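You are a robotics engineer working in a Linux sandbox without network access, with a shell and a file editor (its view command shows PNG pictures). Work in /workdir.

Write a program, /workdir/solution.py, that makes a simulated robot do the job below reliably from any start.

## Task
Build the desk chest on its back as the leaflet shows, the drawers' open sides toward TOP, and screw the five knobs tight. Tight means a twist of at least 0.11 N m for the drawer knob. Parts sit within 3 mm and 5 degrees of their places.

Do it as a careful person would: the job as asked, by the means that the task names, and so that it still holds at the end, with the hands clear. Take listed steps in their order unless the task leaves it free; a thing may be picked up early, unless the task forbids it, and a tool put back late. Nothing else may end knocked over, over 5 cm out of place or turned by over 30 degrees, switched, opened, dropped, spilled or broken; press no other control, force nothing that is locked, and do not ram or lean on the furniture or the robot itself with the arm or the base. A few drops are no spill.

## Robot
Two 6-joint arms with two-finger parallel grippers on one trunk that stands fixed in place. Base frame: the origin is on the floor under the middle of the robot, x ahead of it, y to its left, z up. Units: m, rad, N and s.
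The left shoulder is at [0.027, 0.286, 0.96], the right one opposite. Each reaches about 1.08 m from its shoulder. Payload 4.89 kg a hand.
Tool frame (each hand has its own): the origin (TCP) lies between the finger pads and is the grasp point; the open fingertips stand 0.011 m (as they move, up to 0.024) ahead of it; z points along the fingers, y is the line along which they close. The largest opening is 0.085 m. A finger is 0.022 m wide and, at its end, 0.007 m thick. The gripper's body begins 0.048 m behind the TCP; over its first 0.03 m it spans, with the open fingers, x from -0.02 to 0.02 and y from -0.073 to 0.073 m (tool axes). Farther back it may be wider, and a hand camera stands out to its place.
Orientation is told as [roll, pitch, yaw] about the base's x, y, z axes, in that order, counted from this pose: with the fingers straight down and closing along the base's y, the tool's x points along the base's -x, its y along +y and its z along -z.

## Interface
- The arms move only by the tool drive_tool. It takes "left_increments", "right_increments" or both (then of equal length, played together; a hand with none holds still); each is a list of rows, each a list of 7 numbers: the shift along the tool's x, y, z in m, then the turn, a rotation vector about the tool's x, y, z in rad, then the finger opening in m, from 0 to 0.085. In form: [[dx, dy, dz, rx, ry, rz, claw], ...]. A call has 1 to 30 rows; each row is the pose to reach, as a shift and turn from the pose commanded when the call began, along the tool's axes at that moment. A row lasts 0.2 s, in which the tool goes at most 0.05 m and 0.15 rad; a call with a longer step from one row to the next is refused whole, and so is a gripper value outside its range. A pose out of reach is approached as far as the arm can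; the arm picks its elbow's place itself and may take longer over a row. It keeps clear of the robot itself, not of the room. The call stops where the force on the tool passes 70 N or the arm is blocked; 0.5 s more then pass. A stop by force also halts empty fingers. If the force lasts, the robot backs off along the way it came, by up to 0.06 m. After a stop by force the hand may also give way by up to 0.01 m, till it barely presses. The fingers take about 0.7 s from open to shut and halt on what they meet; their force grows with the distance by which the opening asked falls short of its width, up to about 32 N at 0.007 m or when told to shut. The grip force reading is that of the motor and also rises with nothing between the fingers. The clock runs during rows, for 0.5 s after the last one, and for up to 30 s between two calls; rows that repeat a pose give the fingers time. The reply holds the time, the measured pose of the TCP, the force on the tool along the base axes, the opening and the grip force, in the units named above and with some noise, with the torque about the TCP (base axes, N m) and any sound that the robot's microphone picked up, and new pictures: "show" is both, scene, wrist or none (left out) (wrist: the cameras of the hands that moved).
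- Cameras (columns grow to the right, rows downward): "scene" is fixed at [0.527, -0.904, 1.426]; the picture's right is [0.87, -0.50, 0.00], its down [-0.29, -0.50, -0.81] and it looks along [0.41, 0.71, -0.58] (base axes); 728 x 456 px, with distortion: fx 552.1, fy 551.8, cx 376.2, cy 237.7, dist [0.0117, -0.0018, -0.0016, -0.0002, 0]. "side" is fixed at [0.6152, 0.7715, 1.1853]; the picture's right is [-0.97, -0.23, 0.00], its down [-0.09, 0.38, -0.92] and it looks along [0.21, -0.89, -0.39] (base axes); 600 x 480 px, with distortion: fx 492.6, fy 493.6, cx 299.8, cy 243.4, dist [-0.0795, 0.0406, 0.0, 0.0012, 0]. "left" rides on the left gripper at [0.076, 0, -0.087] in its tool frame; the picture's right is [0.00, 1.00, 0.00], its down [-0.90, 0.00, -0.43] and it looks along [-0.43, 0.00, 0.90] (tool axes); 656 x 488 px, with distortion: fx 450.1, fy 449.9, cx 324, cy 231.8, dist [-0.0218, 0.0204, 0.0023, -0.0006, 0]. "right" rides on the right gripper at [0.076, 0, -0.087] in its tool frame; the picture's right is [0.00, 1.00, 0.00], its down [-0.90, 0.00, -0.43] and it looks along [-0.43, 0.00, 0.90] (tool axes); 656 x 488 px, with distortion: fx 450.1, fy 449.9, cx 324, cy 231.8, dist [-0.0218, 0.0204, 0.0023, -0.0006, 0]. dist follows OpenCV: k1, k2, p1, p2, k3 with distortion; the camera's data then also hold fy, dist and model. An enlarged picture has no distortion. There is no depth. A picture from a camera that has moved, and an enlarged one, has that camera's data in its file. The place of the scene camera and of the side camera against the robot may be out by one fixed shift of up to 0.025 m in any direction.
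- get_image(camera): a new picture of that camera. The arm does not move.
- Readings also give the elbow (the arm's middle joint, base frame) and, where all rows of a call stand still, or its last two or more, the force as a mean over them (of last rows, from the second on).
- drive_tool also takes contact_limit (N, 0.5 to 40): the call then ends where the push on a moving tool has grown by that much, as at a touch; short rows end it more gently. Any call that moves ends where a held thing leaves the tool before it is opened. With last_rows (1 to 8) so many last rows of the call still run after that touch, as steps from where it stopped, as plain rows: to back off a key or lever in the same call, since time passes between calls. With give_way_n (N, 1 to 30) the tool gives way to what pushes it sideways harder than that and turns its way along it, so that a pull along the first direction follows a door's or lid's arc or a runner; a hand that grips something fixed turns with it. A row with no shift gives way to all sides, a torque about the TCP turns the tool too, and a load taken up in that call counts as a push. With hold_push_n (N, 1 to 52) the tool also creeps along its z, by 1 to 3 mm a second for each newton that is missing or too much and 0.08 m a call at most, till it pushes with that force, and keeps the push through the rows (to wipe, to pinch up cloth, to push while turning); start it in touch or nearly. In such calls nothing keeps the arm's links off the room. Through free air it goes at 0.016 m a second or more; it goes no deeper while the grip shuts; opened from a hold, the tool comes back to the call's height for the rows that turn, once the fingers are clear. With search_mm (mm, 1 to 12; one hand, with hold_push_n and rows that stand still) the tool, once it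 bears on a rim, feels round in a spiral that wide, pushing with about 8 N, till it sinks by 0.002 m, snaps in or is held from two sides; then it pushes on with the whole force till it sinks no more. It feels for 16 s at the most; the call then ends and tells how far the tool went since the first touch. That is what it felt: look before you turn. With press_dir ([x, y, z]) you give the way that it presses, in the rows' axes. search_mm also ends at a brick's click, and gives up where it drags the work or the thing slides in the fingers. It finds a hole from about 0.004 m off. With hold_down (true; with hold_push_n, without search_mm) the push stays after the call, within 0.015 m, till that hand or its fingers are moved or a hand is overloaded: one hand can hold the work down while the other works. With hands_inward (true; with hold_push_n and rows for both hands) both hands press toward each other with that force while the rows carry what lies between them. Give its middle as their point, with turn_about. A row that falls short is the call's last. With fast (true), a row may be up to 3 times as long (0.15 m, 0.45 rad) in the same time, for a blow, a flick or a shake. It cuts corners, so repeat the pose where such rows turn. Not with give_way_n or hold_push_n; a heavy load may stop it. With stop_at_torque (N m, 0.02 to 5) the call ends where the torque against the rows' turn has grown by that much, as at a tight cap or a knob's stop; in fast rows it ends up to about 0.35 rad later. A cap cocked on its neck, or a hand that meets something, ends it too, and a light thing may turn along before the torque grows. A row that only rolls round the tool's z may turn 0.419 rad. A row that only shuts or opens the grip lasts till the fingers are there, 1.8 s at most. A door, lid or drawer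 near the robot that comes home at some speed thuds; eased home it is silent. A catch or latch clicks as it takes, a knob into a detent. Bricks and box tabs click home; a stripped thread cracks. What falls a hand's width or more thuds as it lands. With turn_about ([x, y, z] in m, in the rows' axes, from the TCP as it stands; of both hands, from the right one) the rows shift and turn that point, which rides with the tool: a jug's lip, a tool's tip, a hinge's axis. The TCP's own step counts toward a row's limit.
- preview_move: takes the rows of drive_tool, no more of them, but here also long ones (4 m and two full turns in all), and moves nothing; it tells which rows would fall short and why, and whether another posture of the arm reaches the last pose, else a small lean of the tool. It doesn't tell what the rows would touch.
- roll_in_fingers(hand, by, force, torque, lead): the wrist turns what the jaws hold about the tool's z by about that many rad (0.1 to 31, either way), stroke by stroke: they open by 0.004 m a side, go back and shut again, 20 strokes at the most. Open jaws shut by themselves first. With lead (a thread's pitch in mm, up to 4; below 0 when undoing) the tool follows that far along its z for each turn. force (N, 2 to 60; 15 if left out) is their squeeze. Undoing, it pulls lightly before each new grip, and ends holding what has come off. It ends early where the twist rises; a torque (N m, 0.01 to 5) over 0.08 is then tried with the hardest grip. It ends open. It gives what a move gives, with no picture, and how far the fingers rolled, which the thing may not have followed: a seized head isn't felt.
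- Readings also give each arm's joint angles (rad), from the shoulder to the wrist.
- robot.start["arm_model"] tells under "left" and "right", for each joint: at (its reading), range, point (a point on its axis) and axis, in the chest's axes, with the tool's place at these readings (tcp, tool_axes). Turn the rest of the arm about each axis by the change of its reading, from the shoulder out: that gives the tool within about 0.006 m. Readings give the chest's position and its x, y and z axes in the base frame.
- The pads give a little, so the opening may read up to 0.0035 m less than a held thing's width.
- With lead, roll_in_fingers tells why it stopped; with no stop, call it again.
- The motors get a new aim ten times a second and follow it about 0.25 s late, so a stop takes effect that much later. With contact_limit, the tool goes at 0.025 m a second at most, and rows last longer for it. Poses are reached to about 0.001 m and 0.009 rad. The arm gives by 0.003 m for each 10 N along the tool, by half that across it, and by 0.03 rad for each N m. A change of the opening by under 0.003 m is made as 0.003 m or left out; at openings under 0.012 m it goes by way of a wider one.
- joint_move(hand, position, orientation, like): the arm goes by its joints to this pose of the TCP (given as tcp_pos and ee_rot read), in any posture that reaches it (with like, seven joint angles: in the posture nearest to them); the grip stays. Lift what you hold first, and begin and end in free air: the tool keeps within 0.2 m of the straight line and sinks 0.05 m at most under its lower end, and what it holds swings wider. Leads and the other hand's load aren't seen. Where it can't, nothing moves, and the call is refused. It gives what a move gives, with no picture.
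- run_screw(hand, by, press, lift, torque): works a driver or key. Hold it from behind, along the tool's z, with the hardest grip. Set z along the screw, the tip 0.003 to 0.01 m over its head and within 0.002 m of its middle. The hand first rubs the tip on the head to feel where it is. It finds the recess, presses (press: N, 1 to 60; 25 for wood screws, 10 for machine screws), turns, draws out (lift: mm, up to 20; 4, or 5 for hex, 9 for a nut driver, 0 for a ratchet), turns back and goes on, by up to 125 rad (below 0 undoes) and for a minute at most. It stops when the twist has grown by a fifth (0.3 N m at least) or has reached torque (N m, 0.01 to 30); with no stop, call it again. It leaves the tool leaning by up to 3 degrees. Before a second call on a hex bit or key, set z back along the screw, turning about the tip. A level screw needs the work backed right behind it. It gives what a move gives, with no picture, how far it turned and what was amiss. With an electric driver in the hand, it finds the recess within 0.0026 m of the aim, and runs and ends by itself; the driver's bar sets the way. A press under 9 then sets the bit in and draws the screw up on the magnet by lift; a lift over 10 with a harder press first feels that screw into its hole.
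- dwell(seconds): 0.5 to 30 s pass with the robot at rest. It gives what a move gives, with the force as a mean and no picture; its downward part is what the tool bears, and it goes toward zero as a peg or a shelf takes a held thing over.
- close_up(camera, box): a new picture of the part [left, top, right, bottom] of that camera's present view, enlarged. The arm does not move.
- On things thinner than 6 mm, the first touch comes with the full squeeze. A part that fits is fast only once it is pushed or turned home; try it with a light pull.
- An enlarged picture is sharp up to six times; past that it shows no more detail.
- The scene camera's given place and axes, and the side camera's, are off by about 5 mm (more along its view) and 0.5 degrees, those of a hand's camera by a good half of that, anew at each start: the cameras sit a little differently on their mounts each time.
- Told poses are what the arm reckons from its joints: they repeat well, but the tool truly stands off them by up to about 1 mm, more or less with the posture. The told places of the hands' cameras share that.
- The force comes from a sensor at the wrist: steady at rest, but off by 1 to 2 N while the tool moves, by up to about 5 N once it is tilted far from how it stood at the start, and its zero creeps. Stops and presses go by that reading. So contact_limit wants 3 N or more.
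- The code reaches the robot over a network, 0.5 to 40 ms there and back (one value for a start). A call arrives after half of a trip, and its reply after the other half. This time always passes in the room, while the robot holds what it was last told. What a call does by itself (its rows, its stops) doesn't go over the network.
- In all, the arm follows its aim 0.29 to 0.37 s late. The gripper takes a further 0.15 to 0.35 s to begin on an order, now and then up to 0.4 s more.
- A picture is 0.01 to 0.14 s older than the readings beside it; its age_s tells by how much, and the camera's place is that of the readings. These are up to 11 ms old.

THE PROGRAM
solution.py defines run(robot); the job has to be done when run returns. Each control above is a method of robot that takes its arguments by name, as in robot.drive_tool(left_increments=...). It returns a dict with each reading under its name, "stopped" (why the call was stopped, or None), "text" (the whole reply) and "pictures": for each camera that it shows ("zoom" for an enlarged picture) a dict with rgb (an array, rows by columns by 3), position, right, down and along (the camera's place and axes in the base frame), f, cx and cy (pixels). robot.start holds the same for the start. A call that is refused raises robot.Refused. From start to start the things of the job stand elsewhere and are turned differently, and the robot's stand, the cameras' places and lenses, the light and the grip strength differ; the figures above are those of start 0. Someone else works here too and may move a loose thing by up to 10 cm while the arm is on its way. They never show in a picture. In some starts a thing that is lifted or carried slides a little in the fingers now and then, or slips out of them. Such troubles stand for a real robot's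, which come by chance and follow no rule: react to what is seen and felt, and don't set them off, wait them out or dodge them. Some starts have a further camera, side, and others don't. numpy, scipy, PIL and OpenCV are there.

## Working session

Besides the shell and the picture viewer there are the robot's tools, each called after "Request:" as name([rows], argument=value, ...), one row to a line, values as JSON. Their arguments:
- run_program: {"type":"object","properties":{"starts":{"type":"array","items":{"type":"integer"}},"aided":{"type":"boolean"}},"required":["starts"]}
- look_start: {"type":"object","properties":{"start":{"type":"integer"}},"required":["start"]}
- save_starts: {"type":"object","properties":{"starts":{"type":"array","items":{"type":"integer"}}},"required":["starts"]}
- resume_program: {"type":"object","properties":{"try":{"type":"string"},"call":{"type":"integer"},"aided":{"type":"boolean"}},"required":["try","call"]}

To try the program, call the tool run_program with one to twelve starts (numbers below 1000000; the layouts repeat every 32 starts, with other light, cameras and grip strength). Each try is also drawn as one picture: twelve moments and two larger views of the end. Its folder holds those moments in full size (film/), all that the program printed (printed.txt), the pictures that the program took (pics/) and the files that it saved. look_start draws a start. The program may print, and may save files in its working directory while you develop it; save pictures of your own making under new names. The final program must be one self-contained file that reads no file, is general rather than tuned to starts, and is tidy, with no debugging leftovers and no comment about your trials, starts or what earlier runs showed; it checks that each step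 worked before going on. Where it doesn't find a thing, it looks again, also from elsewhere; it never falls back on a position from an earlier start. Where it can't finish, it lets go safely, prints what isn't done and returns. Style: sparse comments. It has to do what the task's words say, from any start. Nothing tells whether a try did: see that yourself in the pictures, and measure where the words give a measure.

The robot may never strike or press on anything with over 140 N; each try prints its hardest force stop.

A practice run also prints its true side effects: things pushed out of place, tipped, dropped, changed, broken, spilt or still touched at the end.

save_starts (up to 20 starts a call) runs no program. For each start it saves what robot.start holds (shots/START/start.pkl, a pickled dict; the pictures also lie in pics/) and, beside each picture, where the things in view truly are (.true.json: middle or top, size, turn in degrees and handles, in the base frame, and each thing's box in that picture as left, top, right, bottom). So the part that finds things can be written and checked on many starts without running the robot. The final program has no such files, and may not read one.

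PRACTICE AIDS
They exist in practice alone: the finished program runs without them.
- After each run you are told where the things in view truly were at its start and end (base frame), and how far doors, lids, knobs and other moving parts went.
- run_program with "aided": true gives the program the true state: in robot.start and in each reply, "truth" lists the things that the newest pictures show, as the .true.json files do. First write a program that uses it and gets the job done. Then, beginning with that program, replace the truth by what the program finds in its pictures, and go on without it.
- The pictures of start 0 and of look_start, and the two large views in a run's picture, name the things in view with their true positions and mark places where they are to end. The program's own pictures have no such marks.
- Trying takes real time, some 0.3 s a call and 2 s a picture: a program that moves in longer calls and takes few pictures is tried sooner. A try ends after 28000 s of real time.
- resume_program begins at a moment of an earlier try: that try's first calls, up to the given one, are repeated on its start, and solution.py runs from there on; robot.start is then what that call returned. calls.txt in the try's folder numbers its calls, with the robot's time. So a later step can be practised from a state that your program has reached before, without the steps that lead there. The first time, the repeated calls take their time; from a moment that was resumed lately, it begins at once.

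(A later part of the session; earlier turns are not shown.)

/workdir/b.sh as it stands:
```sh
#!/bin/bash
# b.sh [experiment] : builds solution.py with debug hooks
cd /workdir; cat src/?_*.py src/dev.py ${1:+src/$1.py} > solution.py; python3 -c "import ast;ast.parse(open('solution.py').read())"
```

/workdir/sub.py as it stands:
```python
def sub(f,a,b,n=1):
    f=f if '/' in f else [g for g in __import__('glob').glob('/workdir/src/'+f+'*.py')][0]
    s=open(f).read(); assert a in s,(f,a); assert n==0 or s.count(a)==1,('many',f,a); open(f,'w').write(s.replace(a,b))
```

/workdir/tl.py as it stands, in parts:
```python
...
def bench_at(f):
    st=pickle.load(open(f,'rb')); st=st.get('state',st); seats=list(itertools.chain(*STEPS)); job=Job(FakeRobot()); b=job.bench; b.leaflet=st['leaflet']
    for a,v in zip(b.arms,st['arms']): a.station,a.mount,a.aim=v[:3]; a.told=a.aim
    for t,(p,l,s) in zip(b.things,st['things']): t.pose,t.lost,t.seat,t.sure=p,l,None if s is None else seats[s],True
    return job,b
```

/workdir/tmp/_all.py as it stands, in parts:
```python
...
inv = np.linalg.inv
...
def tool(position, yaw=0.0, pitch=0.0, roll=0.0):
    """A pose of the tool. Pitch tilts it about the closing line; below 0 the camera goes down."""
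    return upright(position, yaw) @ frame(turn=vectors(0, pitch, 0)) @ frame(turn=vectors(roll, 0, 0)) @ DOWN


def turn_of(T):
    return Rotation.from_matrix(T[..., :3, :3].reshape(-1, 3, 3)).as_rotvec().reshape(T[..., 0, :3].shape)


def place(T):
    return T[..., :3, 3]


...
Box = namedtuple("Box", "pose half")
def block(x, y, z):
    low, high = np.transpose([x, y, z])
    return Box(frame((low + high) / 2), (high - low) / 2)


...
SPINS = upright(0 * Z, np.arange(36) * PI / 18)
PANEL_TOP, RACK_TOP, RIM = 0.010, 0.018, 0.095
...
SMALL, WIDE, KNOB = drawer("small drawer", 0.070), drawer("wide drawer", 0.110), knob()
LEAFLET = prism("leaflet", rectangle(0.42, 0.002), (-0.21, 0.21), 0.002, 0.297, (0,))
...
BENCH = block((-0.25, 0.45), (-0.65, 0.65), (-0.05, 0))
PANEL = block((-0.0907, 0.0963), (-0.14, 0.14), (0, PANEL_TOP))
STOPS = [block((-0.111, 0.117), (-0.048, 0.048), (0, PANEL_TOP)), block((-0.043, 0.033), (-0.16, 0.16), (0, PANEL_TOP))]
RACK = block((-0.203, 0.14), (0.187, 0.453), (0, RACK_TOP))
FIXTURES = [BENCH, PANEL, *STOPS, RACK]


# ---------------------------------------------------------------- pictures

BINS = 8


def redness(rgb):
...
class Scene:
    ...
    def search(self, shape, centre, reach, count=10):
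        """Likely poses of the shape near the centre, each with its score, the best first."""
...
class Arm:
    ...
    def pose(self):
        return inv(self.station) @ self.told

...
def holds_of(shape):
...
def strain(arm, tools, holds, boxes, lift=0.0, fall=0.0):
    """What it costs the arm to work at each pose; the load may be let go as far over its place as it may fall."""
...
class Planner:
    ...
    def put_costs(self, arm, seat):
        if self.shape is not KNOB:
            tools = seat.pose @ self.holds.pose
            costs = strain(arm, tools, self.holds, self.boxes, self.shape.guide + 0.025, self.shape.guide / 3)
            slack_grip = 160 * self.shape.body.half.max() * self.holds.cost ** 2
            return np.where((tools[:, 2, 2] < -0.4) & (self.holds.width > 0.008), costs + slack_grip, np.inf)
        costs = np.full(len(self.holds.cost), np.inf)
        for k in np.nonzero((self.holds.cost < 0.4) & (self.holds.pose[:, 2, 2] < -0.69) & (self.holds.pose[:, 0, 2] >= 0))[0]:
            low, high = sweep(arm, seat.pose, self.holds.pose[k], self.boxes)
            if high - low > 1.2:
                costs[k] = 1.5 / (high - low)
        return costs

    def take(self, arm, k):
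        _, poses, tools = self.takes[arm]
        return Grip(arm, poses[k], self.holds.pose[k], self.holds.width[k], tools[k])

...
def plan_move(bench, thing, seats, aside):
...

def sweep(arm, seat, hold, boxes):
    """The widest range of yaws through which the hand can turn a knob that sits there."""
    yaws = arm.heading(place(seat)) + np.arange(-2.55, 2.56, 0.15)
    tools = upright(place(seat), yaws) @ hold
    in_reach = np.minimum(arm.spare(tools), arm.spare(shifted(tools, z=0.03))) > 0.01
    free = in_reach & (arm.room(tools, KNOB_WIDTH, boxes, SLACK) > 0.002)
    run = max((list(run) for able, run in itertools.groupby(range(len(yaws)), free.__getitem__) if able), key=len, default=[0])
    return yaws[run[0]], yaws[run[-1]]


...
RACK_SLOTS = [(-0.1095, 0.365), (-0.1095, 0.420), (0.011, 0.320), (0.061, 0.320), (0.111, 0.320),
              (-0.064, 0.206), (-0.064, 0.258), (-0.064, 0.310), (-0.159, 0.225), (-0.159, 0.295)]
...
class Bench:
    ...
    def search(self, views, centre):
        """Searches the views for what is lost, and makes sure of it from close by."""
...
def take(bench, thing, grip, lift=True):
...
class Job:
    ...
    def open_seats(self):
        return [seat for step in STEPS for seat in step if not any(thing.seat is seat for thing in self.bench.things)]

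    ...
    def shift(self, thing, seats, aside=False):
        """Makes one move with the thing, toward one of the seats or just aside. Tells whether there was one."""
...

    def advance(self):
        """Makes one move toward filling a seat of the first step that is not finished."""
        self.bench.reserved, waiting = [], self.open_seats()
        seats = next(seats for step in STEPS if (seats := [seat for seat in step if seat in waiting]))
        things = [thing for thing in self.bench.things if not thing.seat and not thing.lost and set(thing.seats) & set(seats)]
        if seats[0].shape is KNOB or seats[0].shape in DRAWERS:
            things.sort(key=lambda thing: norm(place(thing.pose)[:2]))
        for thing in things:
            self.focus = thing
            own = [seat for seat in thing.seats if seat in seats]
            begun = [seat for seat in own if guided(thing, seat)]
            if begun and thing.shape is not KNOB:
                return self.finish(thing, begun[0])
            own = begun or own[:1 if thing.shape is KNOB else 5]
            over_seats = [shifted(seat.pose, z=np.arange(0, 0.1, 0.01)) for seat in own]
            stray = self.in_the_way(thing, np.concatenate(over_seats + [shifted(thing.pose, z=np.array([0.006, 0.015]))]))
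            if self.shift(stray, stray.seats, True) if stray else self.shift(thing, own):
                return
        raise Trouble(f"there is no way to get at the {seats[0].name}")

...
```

```bash
cd /workdir && awk '/^PLAN knob.*tilt0.80/{f=1} f' runs/054_start17/log.txt | grep -E "^ +[0-9]+ [lr] t|screw" | sed -n '14,125p' | cut -c1-150 | tail -50
```

```text
    957 r t1894 3 T[-0.0337 -0.0932  0.1269][ 0.76 -0.54  1.79] e [ 0.4 -0.1  0.7  5.7  0.1 -1.4] F [2.6 1.6 4.3] M [-0.21  0.17  0.29] b-0.37 g 0.022
    958 r t1896 3 T[-0.034  -0.0932  0.1269][ 0.75 -0.55  1.76] e [0.5 0.  0.7 1.4 0.1 2. ] F [1.4 1.8 5.1] M [-0.25  0.07  0.25] b-0.44 g 0.0229 m0.0
    959 r t1897 3 T[-0.0346 -0.0934  0.1269][ 0.73 -0.56  1.73] e [ 0.3 -0.1  0.7  3.4  0.6  2. ] F [1.2 1.7 5. ] M [-0.24  0.15  0.27] b-0.46 g 0.022
    960 r t1898 3 T[-0.0349 -0.0935  0.1269][ 0.72 -0.57  1.69] e [ 0.4 -0.1  0.7  3.4  0.5  2. ] F [1.5 1.6 4.8] M [-0.21  0.22  0.32] b-0.47 g 0.022
    961 r t1900 3 T[-0.0355 -0.0936  0.1269][ 0.71 -0.58  1.66] e [ 0.3 -0.1  0.7  5.7 -0.6 -1.4] F [1.4 1.7 4.3] M [-0.15  0.11  0.2 ] b-0.46 g 0.022
    962 r t1901 3 T[-0.0359 -0.0937  0.1269][ 0.69 -0.59  1.63] e [ 0.3 -0.1  0.7  3.5  0.3  0. ] F [1.3 1.6 5.3] M [-0.18  0.11  0.22] b-0.53 g 0.022
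    963 r t1902 3 T[-0.0363 -0.0937  0.1268][ 0.68 -0.6   1.6 ] e [ 0.3 -0.   0.6  3.6 -1.2  3.6] F [1.6 2.4 4.8] M [-0.24  0.14  0.23] b-0.50 g 0.022
    964 r t1905 18 T[-0.0494 -0.0864  0.1268][ 0.13 -0.8   0.3 ] e [  -2.5  -13.4    1.     2.    -6.2 1097.9] F [ 3.5 -0.4  2.5] M [-0.04  0.13  0.08
    965 r t1908 11 T[-0.0304 -0.0906  0.127 ][ 0.88 -0.43  2.08] e [ 0.3  0.6  0.  -5.3  4.1  6.2] F [1.3 1.2 0.1] M [-0.08  0.14  0.24] b-0.05 g 0.03
    966 r t1910 3 T[-0.0304 -0.0907  0.127 ][ 0.88 -0.43  2.08] e [ 0.3  0.6 -0.  -5.3  4.1  6.2] F [ 1.1  1.1 -0.1] M [-0.06  0.12  0.21] b-0.04 g 0.
    967 r t1911 3 T[-0.0304 -0.0907  0.127 ][ 0.88 -0.43  2.08] e [ 0.3  0.6 -0.  -5.3  4.1  6.2] F [1.2 0.9 0.1] M [-0.05  0.12  0.21] b-0.04 g 0.032
    968 r t1912 3 T[-0.0304 -0.0907  0.127 ][ 0.88 -0.43  2.08] e [ 0.3  0.6 -0.  -5.3  4.1  6.2] F [1.  1.  0.2] M [-0.08  0.1   0.21] b-0.04 g 0.032
    969 r t1914 3 T[-0.0304 -0.0907  0.127 ][ 0.88 -0.43  2.08] e [ 0.3  0.6 -0.  -5.3  4.1  6.2] F [1.1 0.8 0.3] M [-0.07  0.11  0.2 ] b-0.04 g 0.032
    970 r t1915 3 T[-0.0304 -0.0907  0.127 ][ 0.88 -0.43  2.08] e [ 0.3  0.6 -0.  -5.3  4.1  6.2] F [1.3 1.1 0.2] M [-0.07  0.13  0.23] b-0.05 g 0.032
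    971 r t1916 1 T[-0.0304 -0.0907  0.1271][ 0.88 -0.43  2.08] e [ 0.3  0.6  0.1 -5.3  4.1  6.2] F [1.3 1.  0.2] M [-0.06  0.17  0.25] b-0.08 g 0.022
    972 r t1918 3 T[-0.0306 -0.0909  0.127 ][ 0.87 -0.44  2.05] e [ 0.5  0.6  1.  -4.8  3.8  8.5] F [0.8 1.6 3.2] M [-0.09  0.14  0.21] b-0.42 g 0.022
    973 r t1919 3 T[-0.0308 -0.0911  0.127 ][ 0.86 -0.45  2.02] e [ 0.6  0.6  1.  -3.   3.3  7. ] F [0.5 1.5 3.2] M [-0.08  0.17  0.25] b-0.46 g 0.022
    974 r t1920 3 T[-0.0317 -0.0916  0.127 ][ 0.84 -0.47  1.99] e [ 0.1  0.4  1.  -2.5  2.8  7.3] F [2.4 2.5 3.9] M [-0.13  0.1   0.25] b-0.43 g 0.022
    975 r t1921 3 T[-0.0322 -0.092   0.127 ][ 0.83 -0.48  1.96] e [-0.   0.2  1.   0.3  2.1  8.2] F [2.9 1.9 4.4] M [-0.12  0.13  0.27] b-0.44 g 0.022
    976 r t1923 3 T[-0.0325 -0.0925  0.1269][ 0.82 -0.49  1.92] e [ 0.  -0.1  0.9  1.6  4.3  6.6] F [0.8 2.2 4.2] M [-0.1   0.12  0.19] b-0.56 g 0.022
    977 r t1924 3 T[-0.0327 -0.0927  0.1269][ 0.8  -0.5   1.89] e [ 0.2 -0.1  0.9  0.8  3.8  4.6] F [0.8 2.3 4.4] M [-0.22  0.09  0.25] b-0.47 g 0.022
    978 r t1925 3 T[-0.0331 -0.0926  0.1269][ 0.79 -0.51  1.86] e [0.2 0.2 0.9 2.1 3.5 7.9] F [2.8 1.6 4.3] M [-0.21  0.08  0.24] b-0.32 g 0.0229 m0.0
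    979 r t1926 3 T[-0.0334 -0.0927  0.1269][ 0.78 -0.52  1.83] e [ 0.3  0.2  0.9 -2.2  4.   8. ] F [2.  2.1 5.5] M [-0.17  0.13  0.27] b-0.58 g 0.022
    980 r t1928 3 T[-0.034  -0.0927  0.1272][ 0.76 -0.53  1.8 ] e [ 0.1  0.4  1.2 -2.1  4.1  7. ] F [1.3 1.1 4.3] M [-0.18  0.15  0.26] b-0.39 g 0.022
    981 r t1929 3 T[-0.0343 -0.0928  0.1272][ 0.75 -0.54  1.76] e [ 0.2  0.4  1.2 -0.   4.7  6. ] F [0.9 2.2 5.3] M [-0.31  0.13  0.26] b-0.48 g 0.022
    982 r t1930 3 T[-0.0346 -0.0932  0.1268][ 0.73 -0.55  1.73] e [0.3 0.1 0.8 0.5 3.4 3.6] F [1.2 2.9 4.3] M [-0.24  0.08  0.2 ] b-0.49 g 0.0229 m0.1
    983 r t1932 3 T[-0.0349 -0.0933  0.1268][ 0.73 -0.56  1.7 ] e [ 0.4  0.1  0.8  2.4  4.6 13.3] F [2.  2.5 5. ] M [-0.19  0.21  0.32] b-0.58 g 0.022
    984 r t1933 3 T[-0.0354 -0.0931  0.1272][ 0.71 -0.57  1.67] e [ 0.4  0.4  1.2 -1.4  4.4  7. ] F [0.9 2.  4.2] M [-0.2   0.12  0.24] b-0.44 g 0.022
    985 r t1934 3 T[-0.0359 -0.0933  0.1271][ 0.69 -0.58  1.63] e [ 0.3  0.3  1.1 -1.1  3.1  5.6] F [0.8 2.2 4.6] M [-0.18  0.09  0.17] b-0.52 g 0.022
    986 r t1936 3 T[-0.0364 -0.0933  0.127 ][ 0.68 -0.59  1.6 ] e [0.2 0.4 1.  1.  3.4 5.6] F [0.8 2.5 4. ] M [-0.23  0.14  0.21] b-0.45 g 0.0229 m0.1
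    987 r t1938 18 T[-0.0492 -0.0855  0.1268][ 0.11 -0.8   0.26] e [  -2.3  -12.5    1.2   -3.8   -4.8 1048.1] F [4.  0.2 1. ] M [-0.29  0.03 -0.16] b
    988 r t1942 11 T[-0.0309 -0.0909  0.1266][ 0.89 -0.43  2.08] e [-0.2  0.3 -0.1 -0.1  7.2  3.5] F [0.7 0.7 0.5] M [-0.06  0.04  0.15] b-0.04 g 0.03
    989 r t1943 3 T[-0.0309 -0.091   0.1266][ 0.89 -0.43  2.08] e [-0.2  0.3 -0.1 -0.1  7.2  3.5] F [0.9 0.6 0.7] M [-0.06  0.05  0.16] b-0.05 g 0.032
    990 r t1944 3 T[-0.031  -0.091   0.1266][ 0.89 -0.43  2.08] e [-0.3  0.3 -0.1 -0.1  7.2  3.5] F [1.  0.6 0.8] M [-0.05  0.06  0.16] b-0.07 g 0.032
    991 r t1945 3 T[-0.0309 -0.091   0.1266][ 0.89 -0.43  2.08] e [-0.2  0.3 -0.1 -0.1  7.2  3.5] F [1.  0.7 1.1] M [-0.09  0.04  0.17] b-0.06 g 0.032
    992 r t1947 3 T[-0.031  -0.091   0.1266][ 0.89 -0.43  2.08] e [-0.3  0.3 -0.1 -0.1  7.2  3.5] F [0.7 0.8 0.7] M [-0.07  0.03  0.15] b-0.06 g 0.032
    993 r t1948 3 T[-0.0309 -0.091   0.1266][ 0.89 -0.43  2.08] e [-0.2  0.3 -0.1 -0.1  7.2  3.5] F [0.9 0.7 0.8] M [-0.07  0.05  0.16] b-0.06 g 0.032
    994 r t1950 1 T[-0.031  -0.091   0.1267][ 0.89 -0.43  2.08] e [-0.3  0.3 -0.  -0.1  7.2  3.5] F [1.  0.6 0.9] M [-0.07  0.06  0.18] b-0.06 g 0.022
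    995 r t1951 3 T[-0.0312 -0.0913  0.1266][ 0.88 -0.44  2.05] e [-0.1  0.2  0.9  1.   7.8  5.5] F [0.8 0.7 3.9] M [-0.09  0.07  0.2 ] b-0.39 g 0.022
    996 r t1952 3 T[-0.0315 -0.0913  0.1266][ 0.86 -0.46  2.01] e [-0.1  0.4  0.9  2.5  7.7  3.8] F [0.1 1.4 3.7] M [-0.08  0.06  0.18] b-0.46 g 0.022
    997 r t1953 3 T[-0.0316 -0.0917  0.1266][ 0.85 -0.47  1.99] e [0.2 0.3 0.9 4.8 8.1 7.1] F [0.2 1.8 4.3] M [-0.07  0.07  0.16] b-0.57 g 0.0229 m0.0
    998 r t1955 3 T[-0.0318 -0.0923  0.1265][ 0.84 -0.48  1.95] e [ 0.4 -0.1  0.8  4.4  9.2  7.5] F [1.2 1.6 4.3] M [-0.07  0.19  0.28] b-0.56 g 0.022
    999 r t1956 3 T[-0.0325 -0.0925  0.1266][ 0.82 -0.5   1.92] e [ 0.  -0.1  0.9  5.8  2.6  5. ] F [1.8 2.1 5.1] M [-0.1   0.17  0.2 ] b-0.63 g 0.022
    1000 r t1957 3 T[-0.0327 -0.0926  0.1266][ 0.81 -0.51  1.89] e [ 0.2 -0.   0.9  7.1  4.5  2.5] F [1.2 1.4 3.7] M [-0.13  0.15  0.23] b-0.41 g 0.02
    1001 r t1958 3 T[-0.0331 -0.0927  0.1264][ 0.8  -0.52  1.86] e [0.2 0.1 0.7 6.7 5.5 3.9] F [0.6 1.5 4.9] M [-0.18  0.06  0.17] b-0.49 g 0.0229 m0.
    1002 r t1960 3 T[-0.0334 -0.0929  0.1264][ 0.78 -0.53  1.82] e [0.3 0.  0.7 6.7 5.9 2.6] F [0.5 1.6 5.1] M [-0.21  0.05  0.18] b-0.49 g 0.0229 m0.
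    1003 r t1961 3 T[-0.0341 -0.0928  0.1266][ 0.77 -0.54  1.79] e [0.  0.3 0.9 5.  5.  1.6] F [1.5 1.3 3.6] M [-0.12  0.09  0.23] b-0.37 g 0.0229 m0.
    1004 r t1962 3 T[-0.0344 -0.0929  0.1265][ 0.75 -0.55  1.76] e [0.1 0.3 0.8 6.1 5.2 7.6] F [0.8 1.5 5. ] M [-0.16  0.11  0.21] b-0.52 g 0.0229 m0.
    1005 r t1964 3 T[-0.0346 -0.0932  0.1263][ 0.74 -0.56  1.73] e [0.3 0.1 0.6 5.4 4.7 4.6] F [1.3 2.1 4.1] M [-0.18  0.17  0.27] b-0.47 g 0.0229 m0.
    1006 r t1965 3 T[-0.0349 -0.0933  0.1263][ 0.73 -0.57  1.7 ] e [0.4 0.1 0.6 7.5 5.  5.6] F [1.  1.4 4.1] M [-0.08  0.16  0.22] b-0.50 g 0.0229 m0.
```

```bash
cd /workdir && cat runs/05[014]_*/log.txt | grep "home_. knob seated" | python3 -c "
import sys,re,numpy as np
z=np.array([[float(v) for v in re.search(r' d\[([^\]]*)\]',l)[1].split()] for l in sys.stdin]); print(len(z),z.mean(0),z.std(0),z.min(0),z.max(0))"; cat runs/05[014]_*/log.txt | grep -E "check .* knob seated" | grep -v home_ | python3 -c "
import sys,re,numpy as np
z=np.array([[float(v) for v in re.search(r' d\[([^\]]*)\]',l)[1].split()] for l in sys.stdin]); print(len(z),z.mean(0),z.std(0),z.min(0),z.max(0))"; cat sub.py; grep -n "SPINS" src/*.py
```

```text
123 [ 0.03414634 -0.1699187   0.51869919] [0.3688764  0.59741108 0.40970931] [-0.7 -1.5 -0.6] [1.6 1.5 1.7]
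def sub(f,a,b,n=1):
    f=f if '/' in f else [g for g in __import__('glob').glob('/workdir/src/'+f+'*.py')][0]
    s=open(f).read(); assert a in s,(f,a); assert n==0 or s.count(a)==1,('many',f,a); open(f,'w').write(s.replace(a,b))
src/b_shapes.py:6:SPINS = upright(0 * Z, np.arange(36) * PI / 18)
src/f_plan.py:155:        poses = self.thing.pose @ (SPINS if self.shape is KNOB else self.shape.turns)
src/g_bench.py:259:    misses = inv(seat.pose) @ thing.pose @ (SPINS if seat.shape is KNOB else seat.shape.turns)<string>:3: RuntimeWarning: Mean of empty slice.
numpy/_core/_methods.py:144: RuntimeWarning: invalid value encountered in scalar divide
  ret = ret.dtype.type(ret / rcount)
numpy/_core/_methods.py:222: RuntimeWarning: Degrees of freedom <= 0 for slice
  ret = _var(a, axis=axis, dtype=dtype, out=out, ddof=ddof,
numpy/_core/_methods.py:180: RuntimeWarning: invalid value encountered in divide
  arrmean = um.true_divide(arrmean, div, out=arrmean,
numpy/_core/_methods.py:214: RuntimeWarning: invalid value encountered in scalar divide
  ret = ret.dtype.type(ret / rcount)
Traceback (most recent call last):
  File "<string>", line 3, in <module>
    z=np.array([[float(v) for v in re.search(r' d\[([^\]]*)\]',l)[1].split()] for l in sys.stdin]); print(len(z),z.mean(0),z.std(0),z.min(0),z.max(0))
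                                                                                                                                    ~~~~~^^^
ValueError: zero-size array to reduction operation minimum which has no identity
```

```bash
cd /workdir && cp -r src tmp/src_1400 && python3 - <<'E'
from sub import sub
sub('b_','FIXTURES = [BENCH, PANEL, *STOPS, RACK]\n','''FIXTURES = [BENCH, PANEL, *STOPS, RACK]
CHEST = block((-0.0825, 0.0965), (-0.1375, 0.1375), (0, RIM + KNOB.height))


def likenesses(shape, T):
    """The poses in which the shape looks just as it does at T."""
    return T @ (SPINS if shape is KNOB else shape.turns)
''')
sub('f_','poses = self.thing.pose @ (SPINS if self.shape is KNOB else self.shape.turns)','poses = likenesses(self.shape, self.thing.pose)')
sub('g_','misses = inv(seat.pose) @ thing.pose @ (SPINS if seat.shape is KNOB else seat.shape.turns)','misses = inv(seat.pose) @ likenesses(seat.shape, thing.pose)')
sub('f_','''                costs[k] = 1.5 / (high - low)
''','''                costs[k] = 1.5 / (high - low) + 20 * self.holds.pose[k, 0, 2] ** 2  # a tilted hand feels the twist poorly
''')
sub('f_','''def sweep(arm, seat, hold, boxes):''','''def hemmed_in(bench, thing):
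    """Whether the chest, once built, would keep the hands from a loose thing."""
    holds, fixed = holds_of(thing.shape), FIXTURES + LEAFLET.boxes(bench.leaflet)
    tools = likenesses(thing.shape, thing.pose)[:, None] @ holds.pose
    now, later = (min(np.min(strain(arm, tools, holds, boxes, 0.04) + holds.cost) for arm in bench.arms)
                  for boxes in (fixed, fixed + [CHEST]))
    return later > now + 2


def sweep(arm, seat, hold, boxes):''')
sub('j_','''    def advance(self):
        """Makes one move toward filling a seat of the first step that is not finished."""
        self.bench.reserved, waiting = [], self.open_seats()
''','''    def fetch_out(self):
        """Moves a thing aside that the chest would hem in. Tells whether there was one."""
        self.bench.reserved = [Box(CHEST.pose, CHEST.half + 0.03)]
        return any(self.shift(thing, thing.seats, True) for thing in self.bench.things[len(RACK_SLOTS):]
                   if not thing.lost and thing.misses < 3 and hemmed_in(self.bench, thing))

    def advance(self):
        """Makes one move toward filling a seat of the first step that is not finished."""
        if not any(thing.seat for thing in self.bench.things) and self.fetch_out():
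            return
        self.bench.reserved, waiting = [], self.open_seats()
''')
E
cat > tmp/p3.py <<'E'
from tl import *
for f in sorted(glob.glob('runs/05[0134]_*')):
    fs=sorted(glob.glob(f+'/state_*.pkl'),key=lambda s:int(s.split('_')[-1][:-4]))
    if not fs: continue
    job,b=bench_at(fs[0]); t0=time.time()
    h=[t for t in b.things[10:] if not t.lost and hemmed_in(b,t)]
    print(f,place(b.left.station)[:2],[(t.shape.name,place(t.pose)[:2].round(3)) for t in h],'%.0fs'%(time.time()-t0),flush=True)
    for t in h:
        b.reserved=[Box(CHEST.pose, CHEST.half + 0.03)]
        p=plan_move(b,t,t.seats,True)
        print('    ',p and (round(p.cost,2),p.take.arm.name,place(p.put.pose),turn_of(p.put.pose),np.arccos(-p.take.tool[2,2])))
E
PYTHONPATH=.:$PYTHONPATH python3 tmp/p3.py
```

```text
runs/050_start100 [ 0.8995 -0.1004] [] 5s
runs/050_start101 [ 0.8996 -0.0504] [] 3s
runs/050_start102 [0.849 0.   ] [] 4s
runs/050_start103 [ 0.8497 -0.0502] [] 4s
runs/050_start104 [ 0.8499 -0.0996] [] 3s
runs/050_start105 [0.8501 0.0506] [] 4s
runs/050_start108 [ 0.8498 -0.0494] [] 3s
runs/050_start110 [ 0.8506 -0.1003] [] 3s
runs/050_start96 [ 0.8997 -0.1006] [] 3s
runs/050_start97 [ 0.8497 -0.0998] [] 4s
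runs/050_start98 [ 0.849 -0.05 ] [] 3s
runs/050_start99 [ 0.8497 -0.05  ] [] 3s
runs/051_start128 [ 0.9002 -0.099 ] [] 3s
runs/051_start129 [ 0.8496 -0.0996] [] 3s
runs/051_start131 [ 0.8493 -0.0499] [] 3s
runs/051_start132 [ 0.9    -0.0994] [] 3s
runs/051_start133 [ 0.8998 -0.0497] [] 3s
runs/051_start134 [ 0.8497 -0.0003] [] 4s
runs/051_start135 [ 0.85   -0.0501] [] 3s
runs/051_start137 [0.8503 0.0493] [] 3s
runs/051_start139 [ 0.8496 -0.1002] [] 3s
runs/051_start141 [ 0.8497 -0.0499] [] 4s
runs/053_start17 [0.8497 0.    ] [] 3s
runs/053_start24 [0.8492 0.0504] [('knob', array([ 0.134, -0.105]))] 4s
     (np.float64(5.09), 'right', array([-0.15  , -0.04  ,  0.0115]), array([-0.    , -0.    , -1.5708]), np.float64(0.4000000000008994))
runs/053_start25 [ 0.8493 -0.05  ] [] 4s
runs/053_start27 [ 0.85   -0.0001] [] 4s
runs/054_start16 [ 0.849  -0.0501] [] 4s
runs/054_start17 [0.8497 0.0002] [] 3s
runs/054_start24 [0.8491 0.0505] [('knob', array([ 0.134, -0.105]))] 4s
     (np.float64(5.1), 'right', array([-0.15  , -0.2   ,  0.0115]), array([0., 0., 0.]), np.float64(0.4000000000021704))
runs/054_start27 [ 0.8501 -0.0002] [] 3s
runs/054_start56 [0.85   0.0496] [('knob', array([ 0.135, -0.106]))] 3s
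     (np.float64(5.15), 'right', array([-0.15  , -0.2   ,  0.0115]), array([0., 0., 0.]), np.float64(0.3999999999995144))
```

```bash
cd /workdir && ./b.sh x3 && df -h . | tail -1
```

```text
/dev/vda        252G   12G   70G  15% /
```

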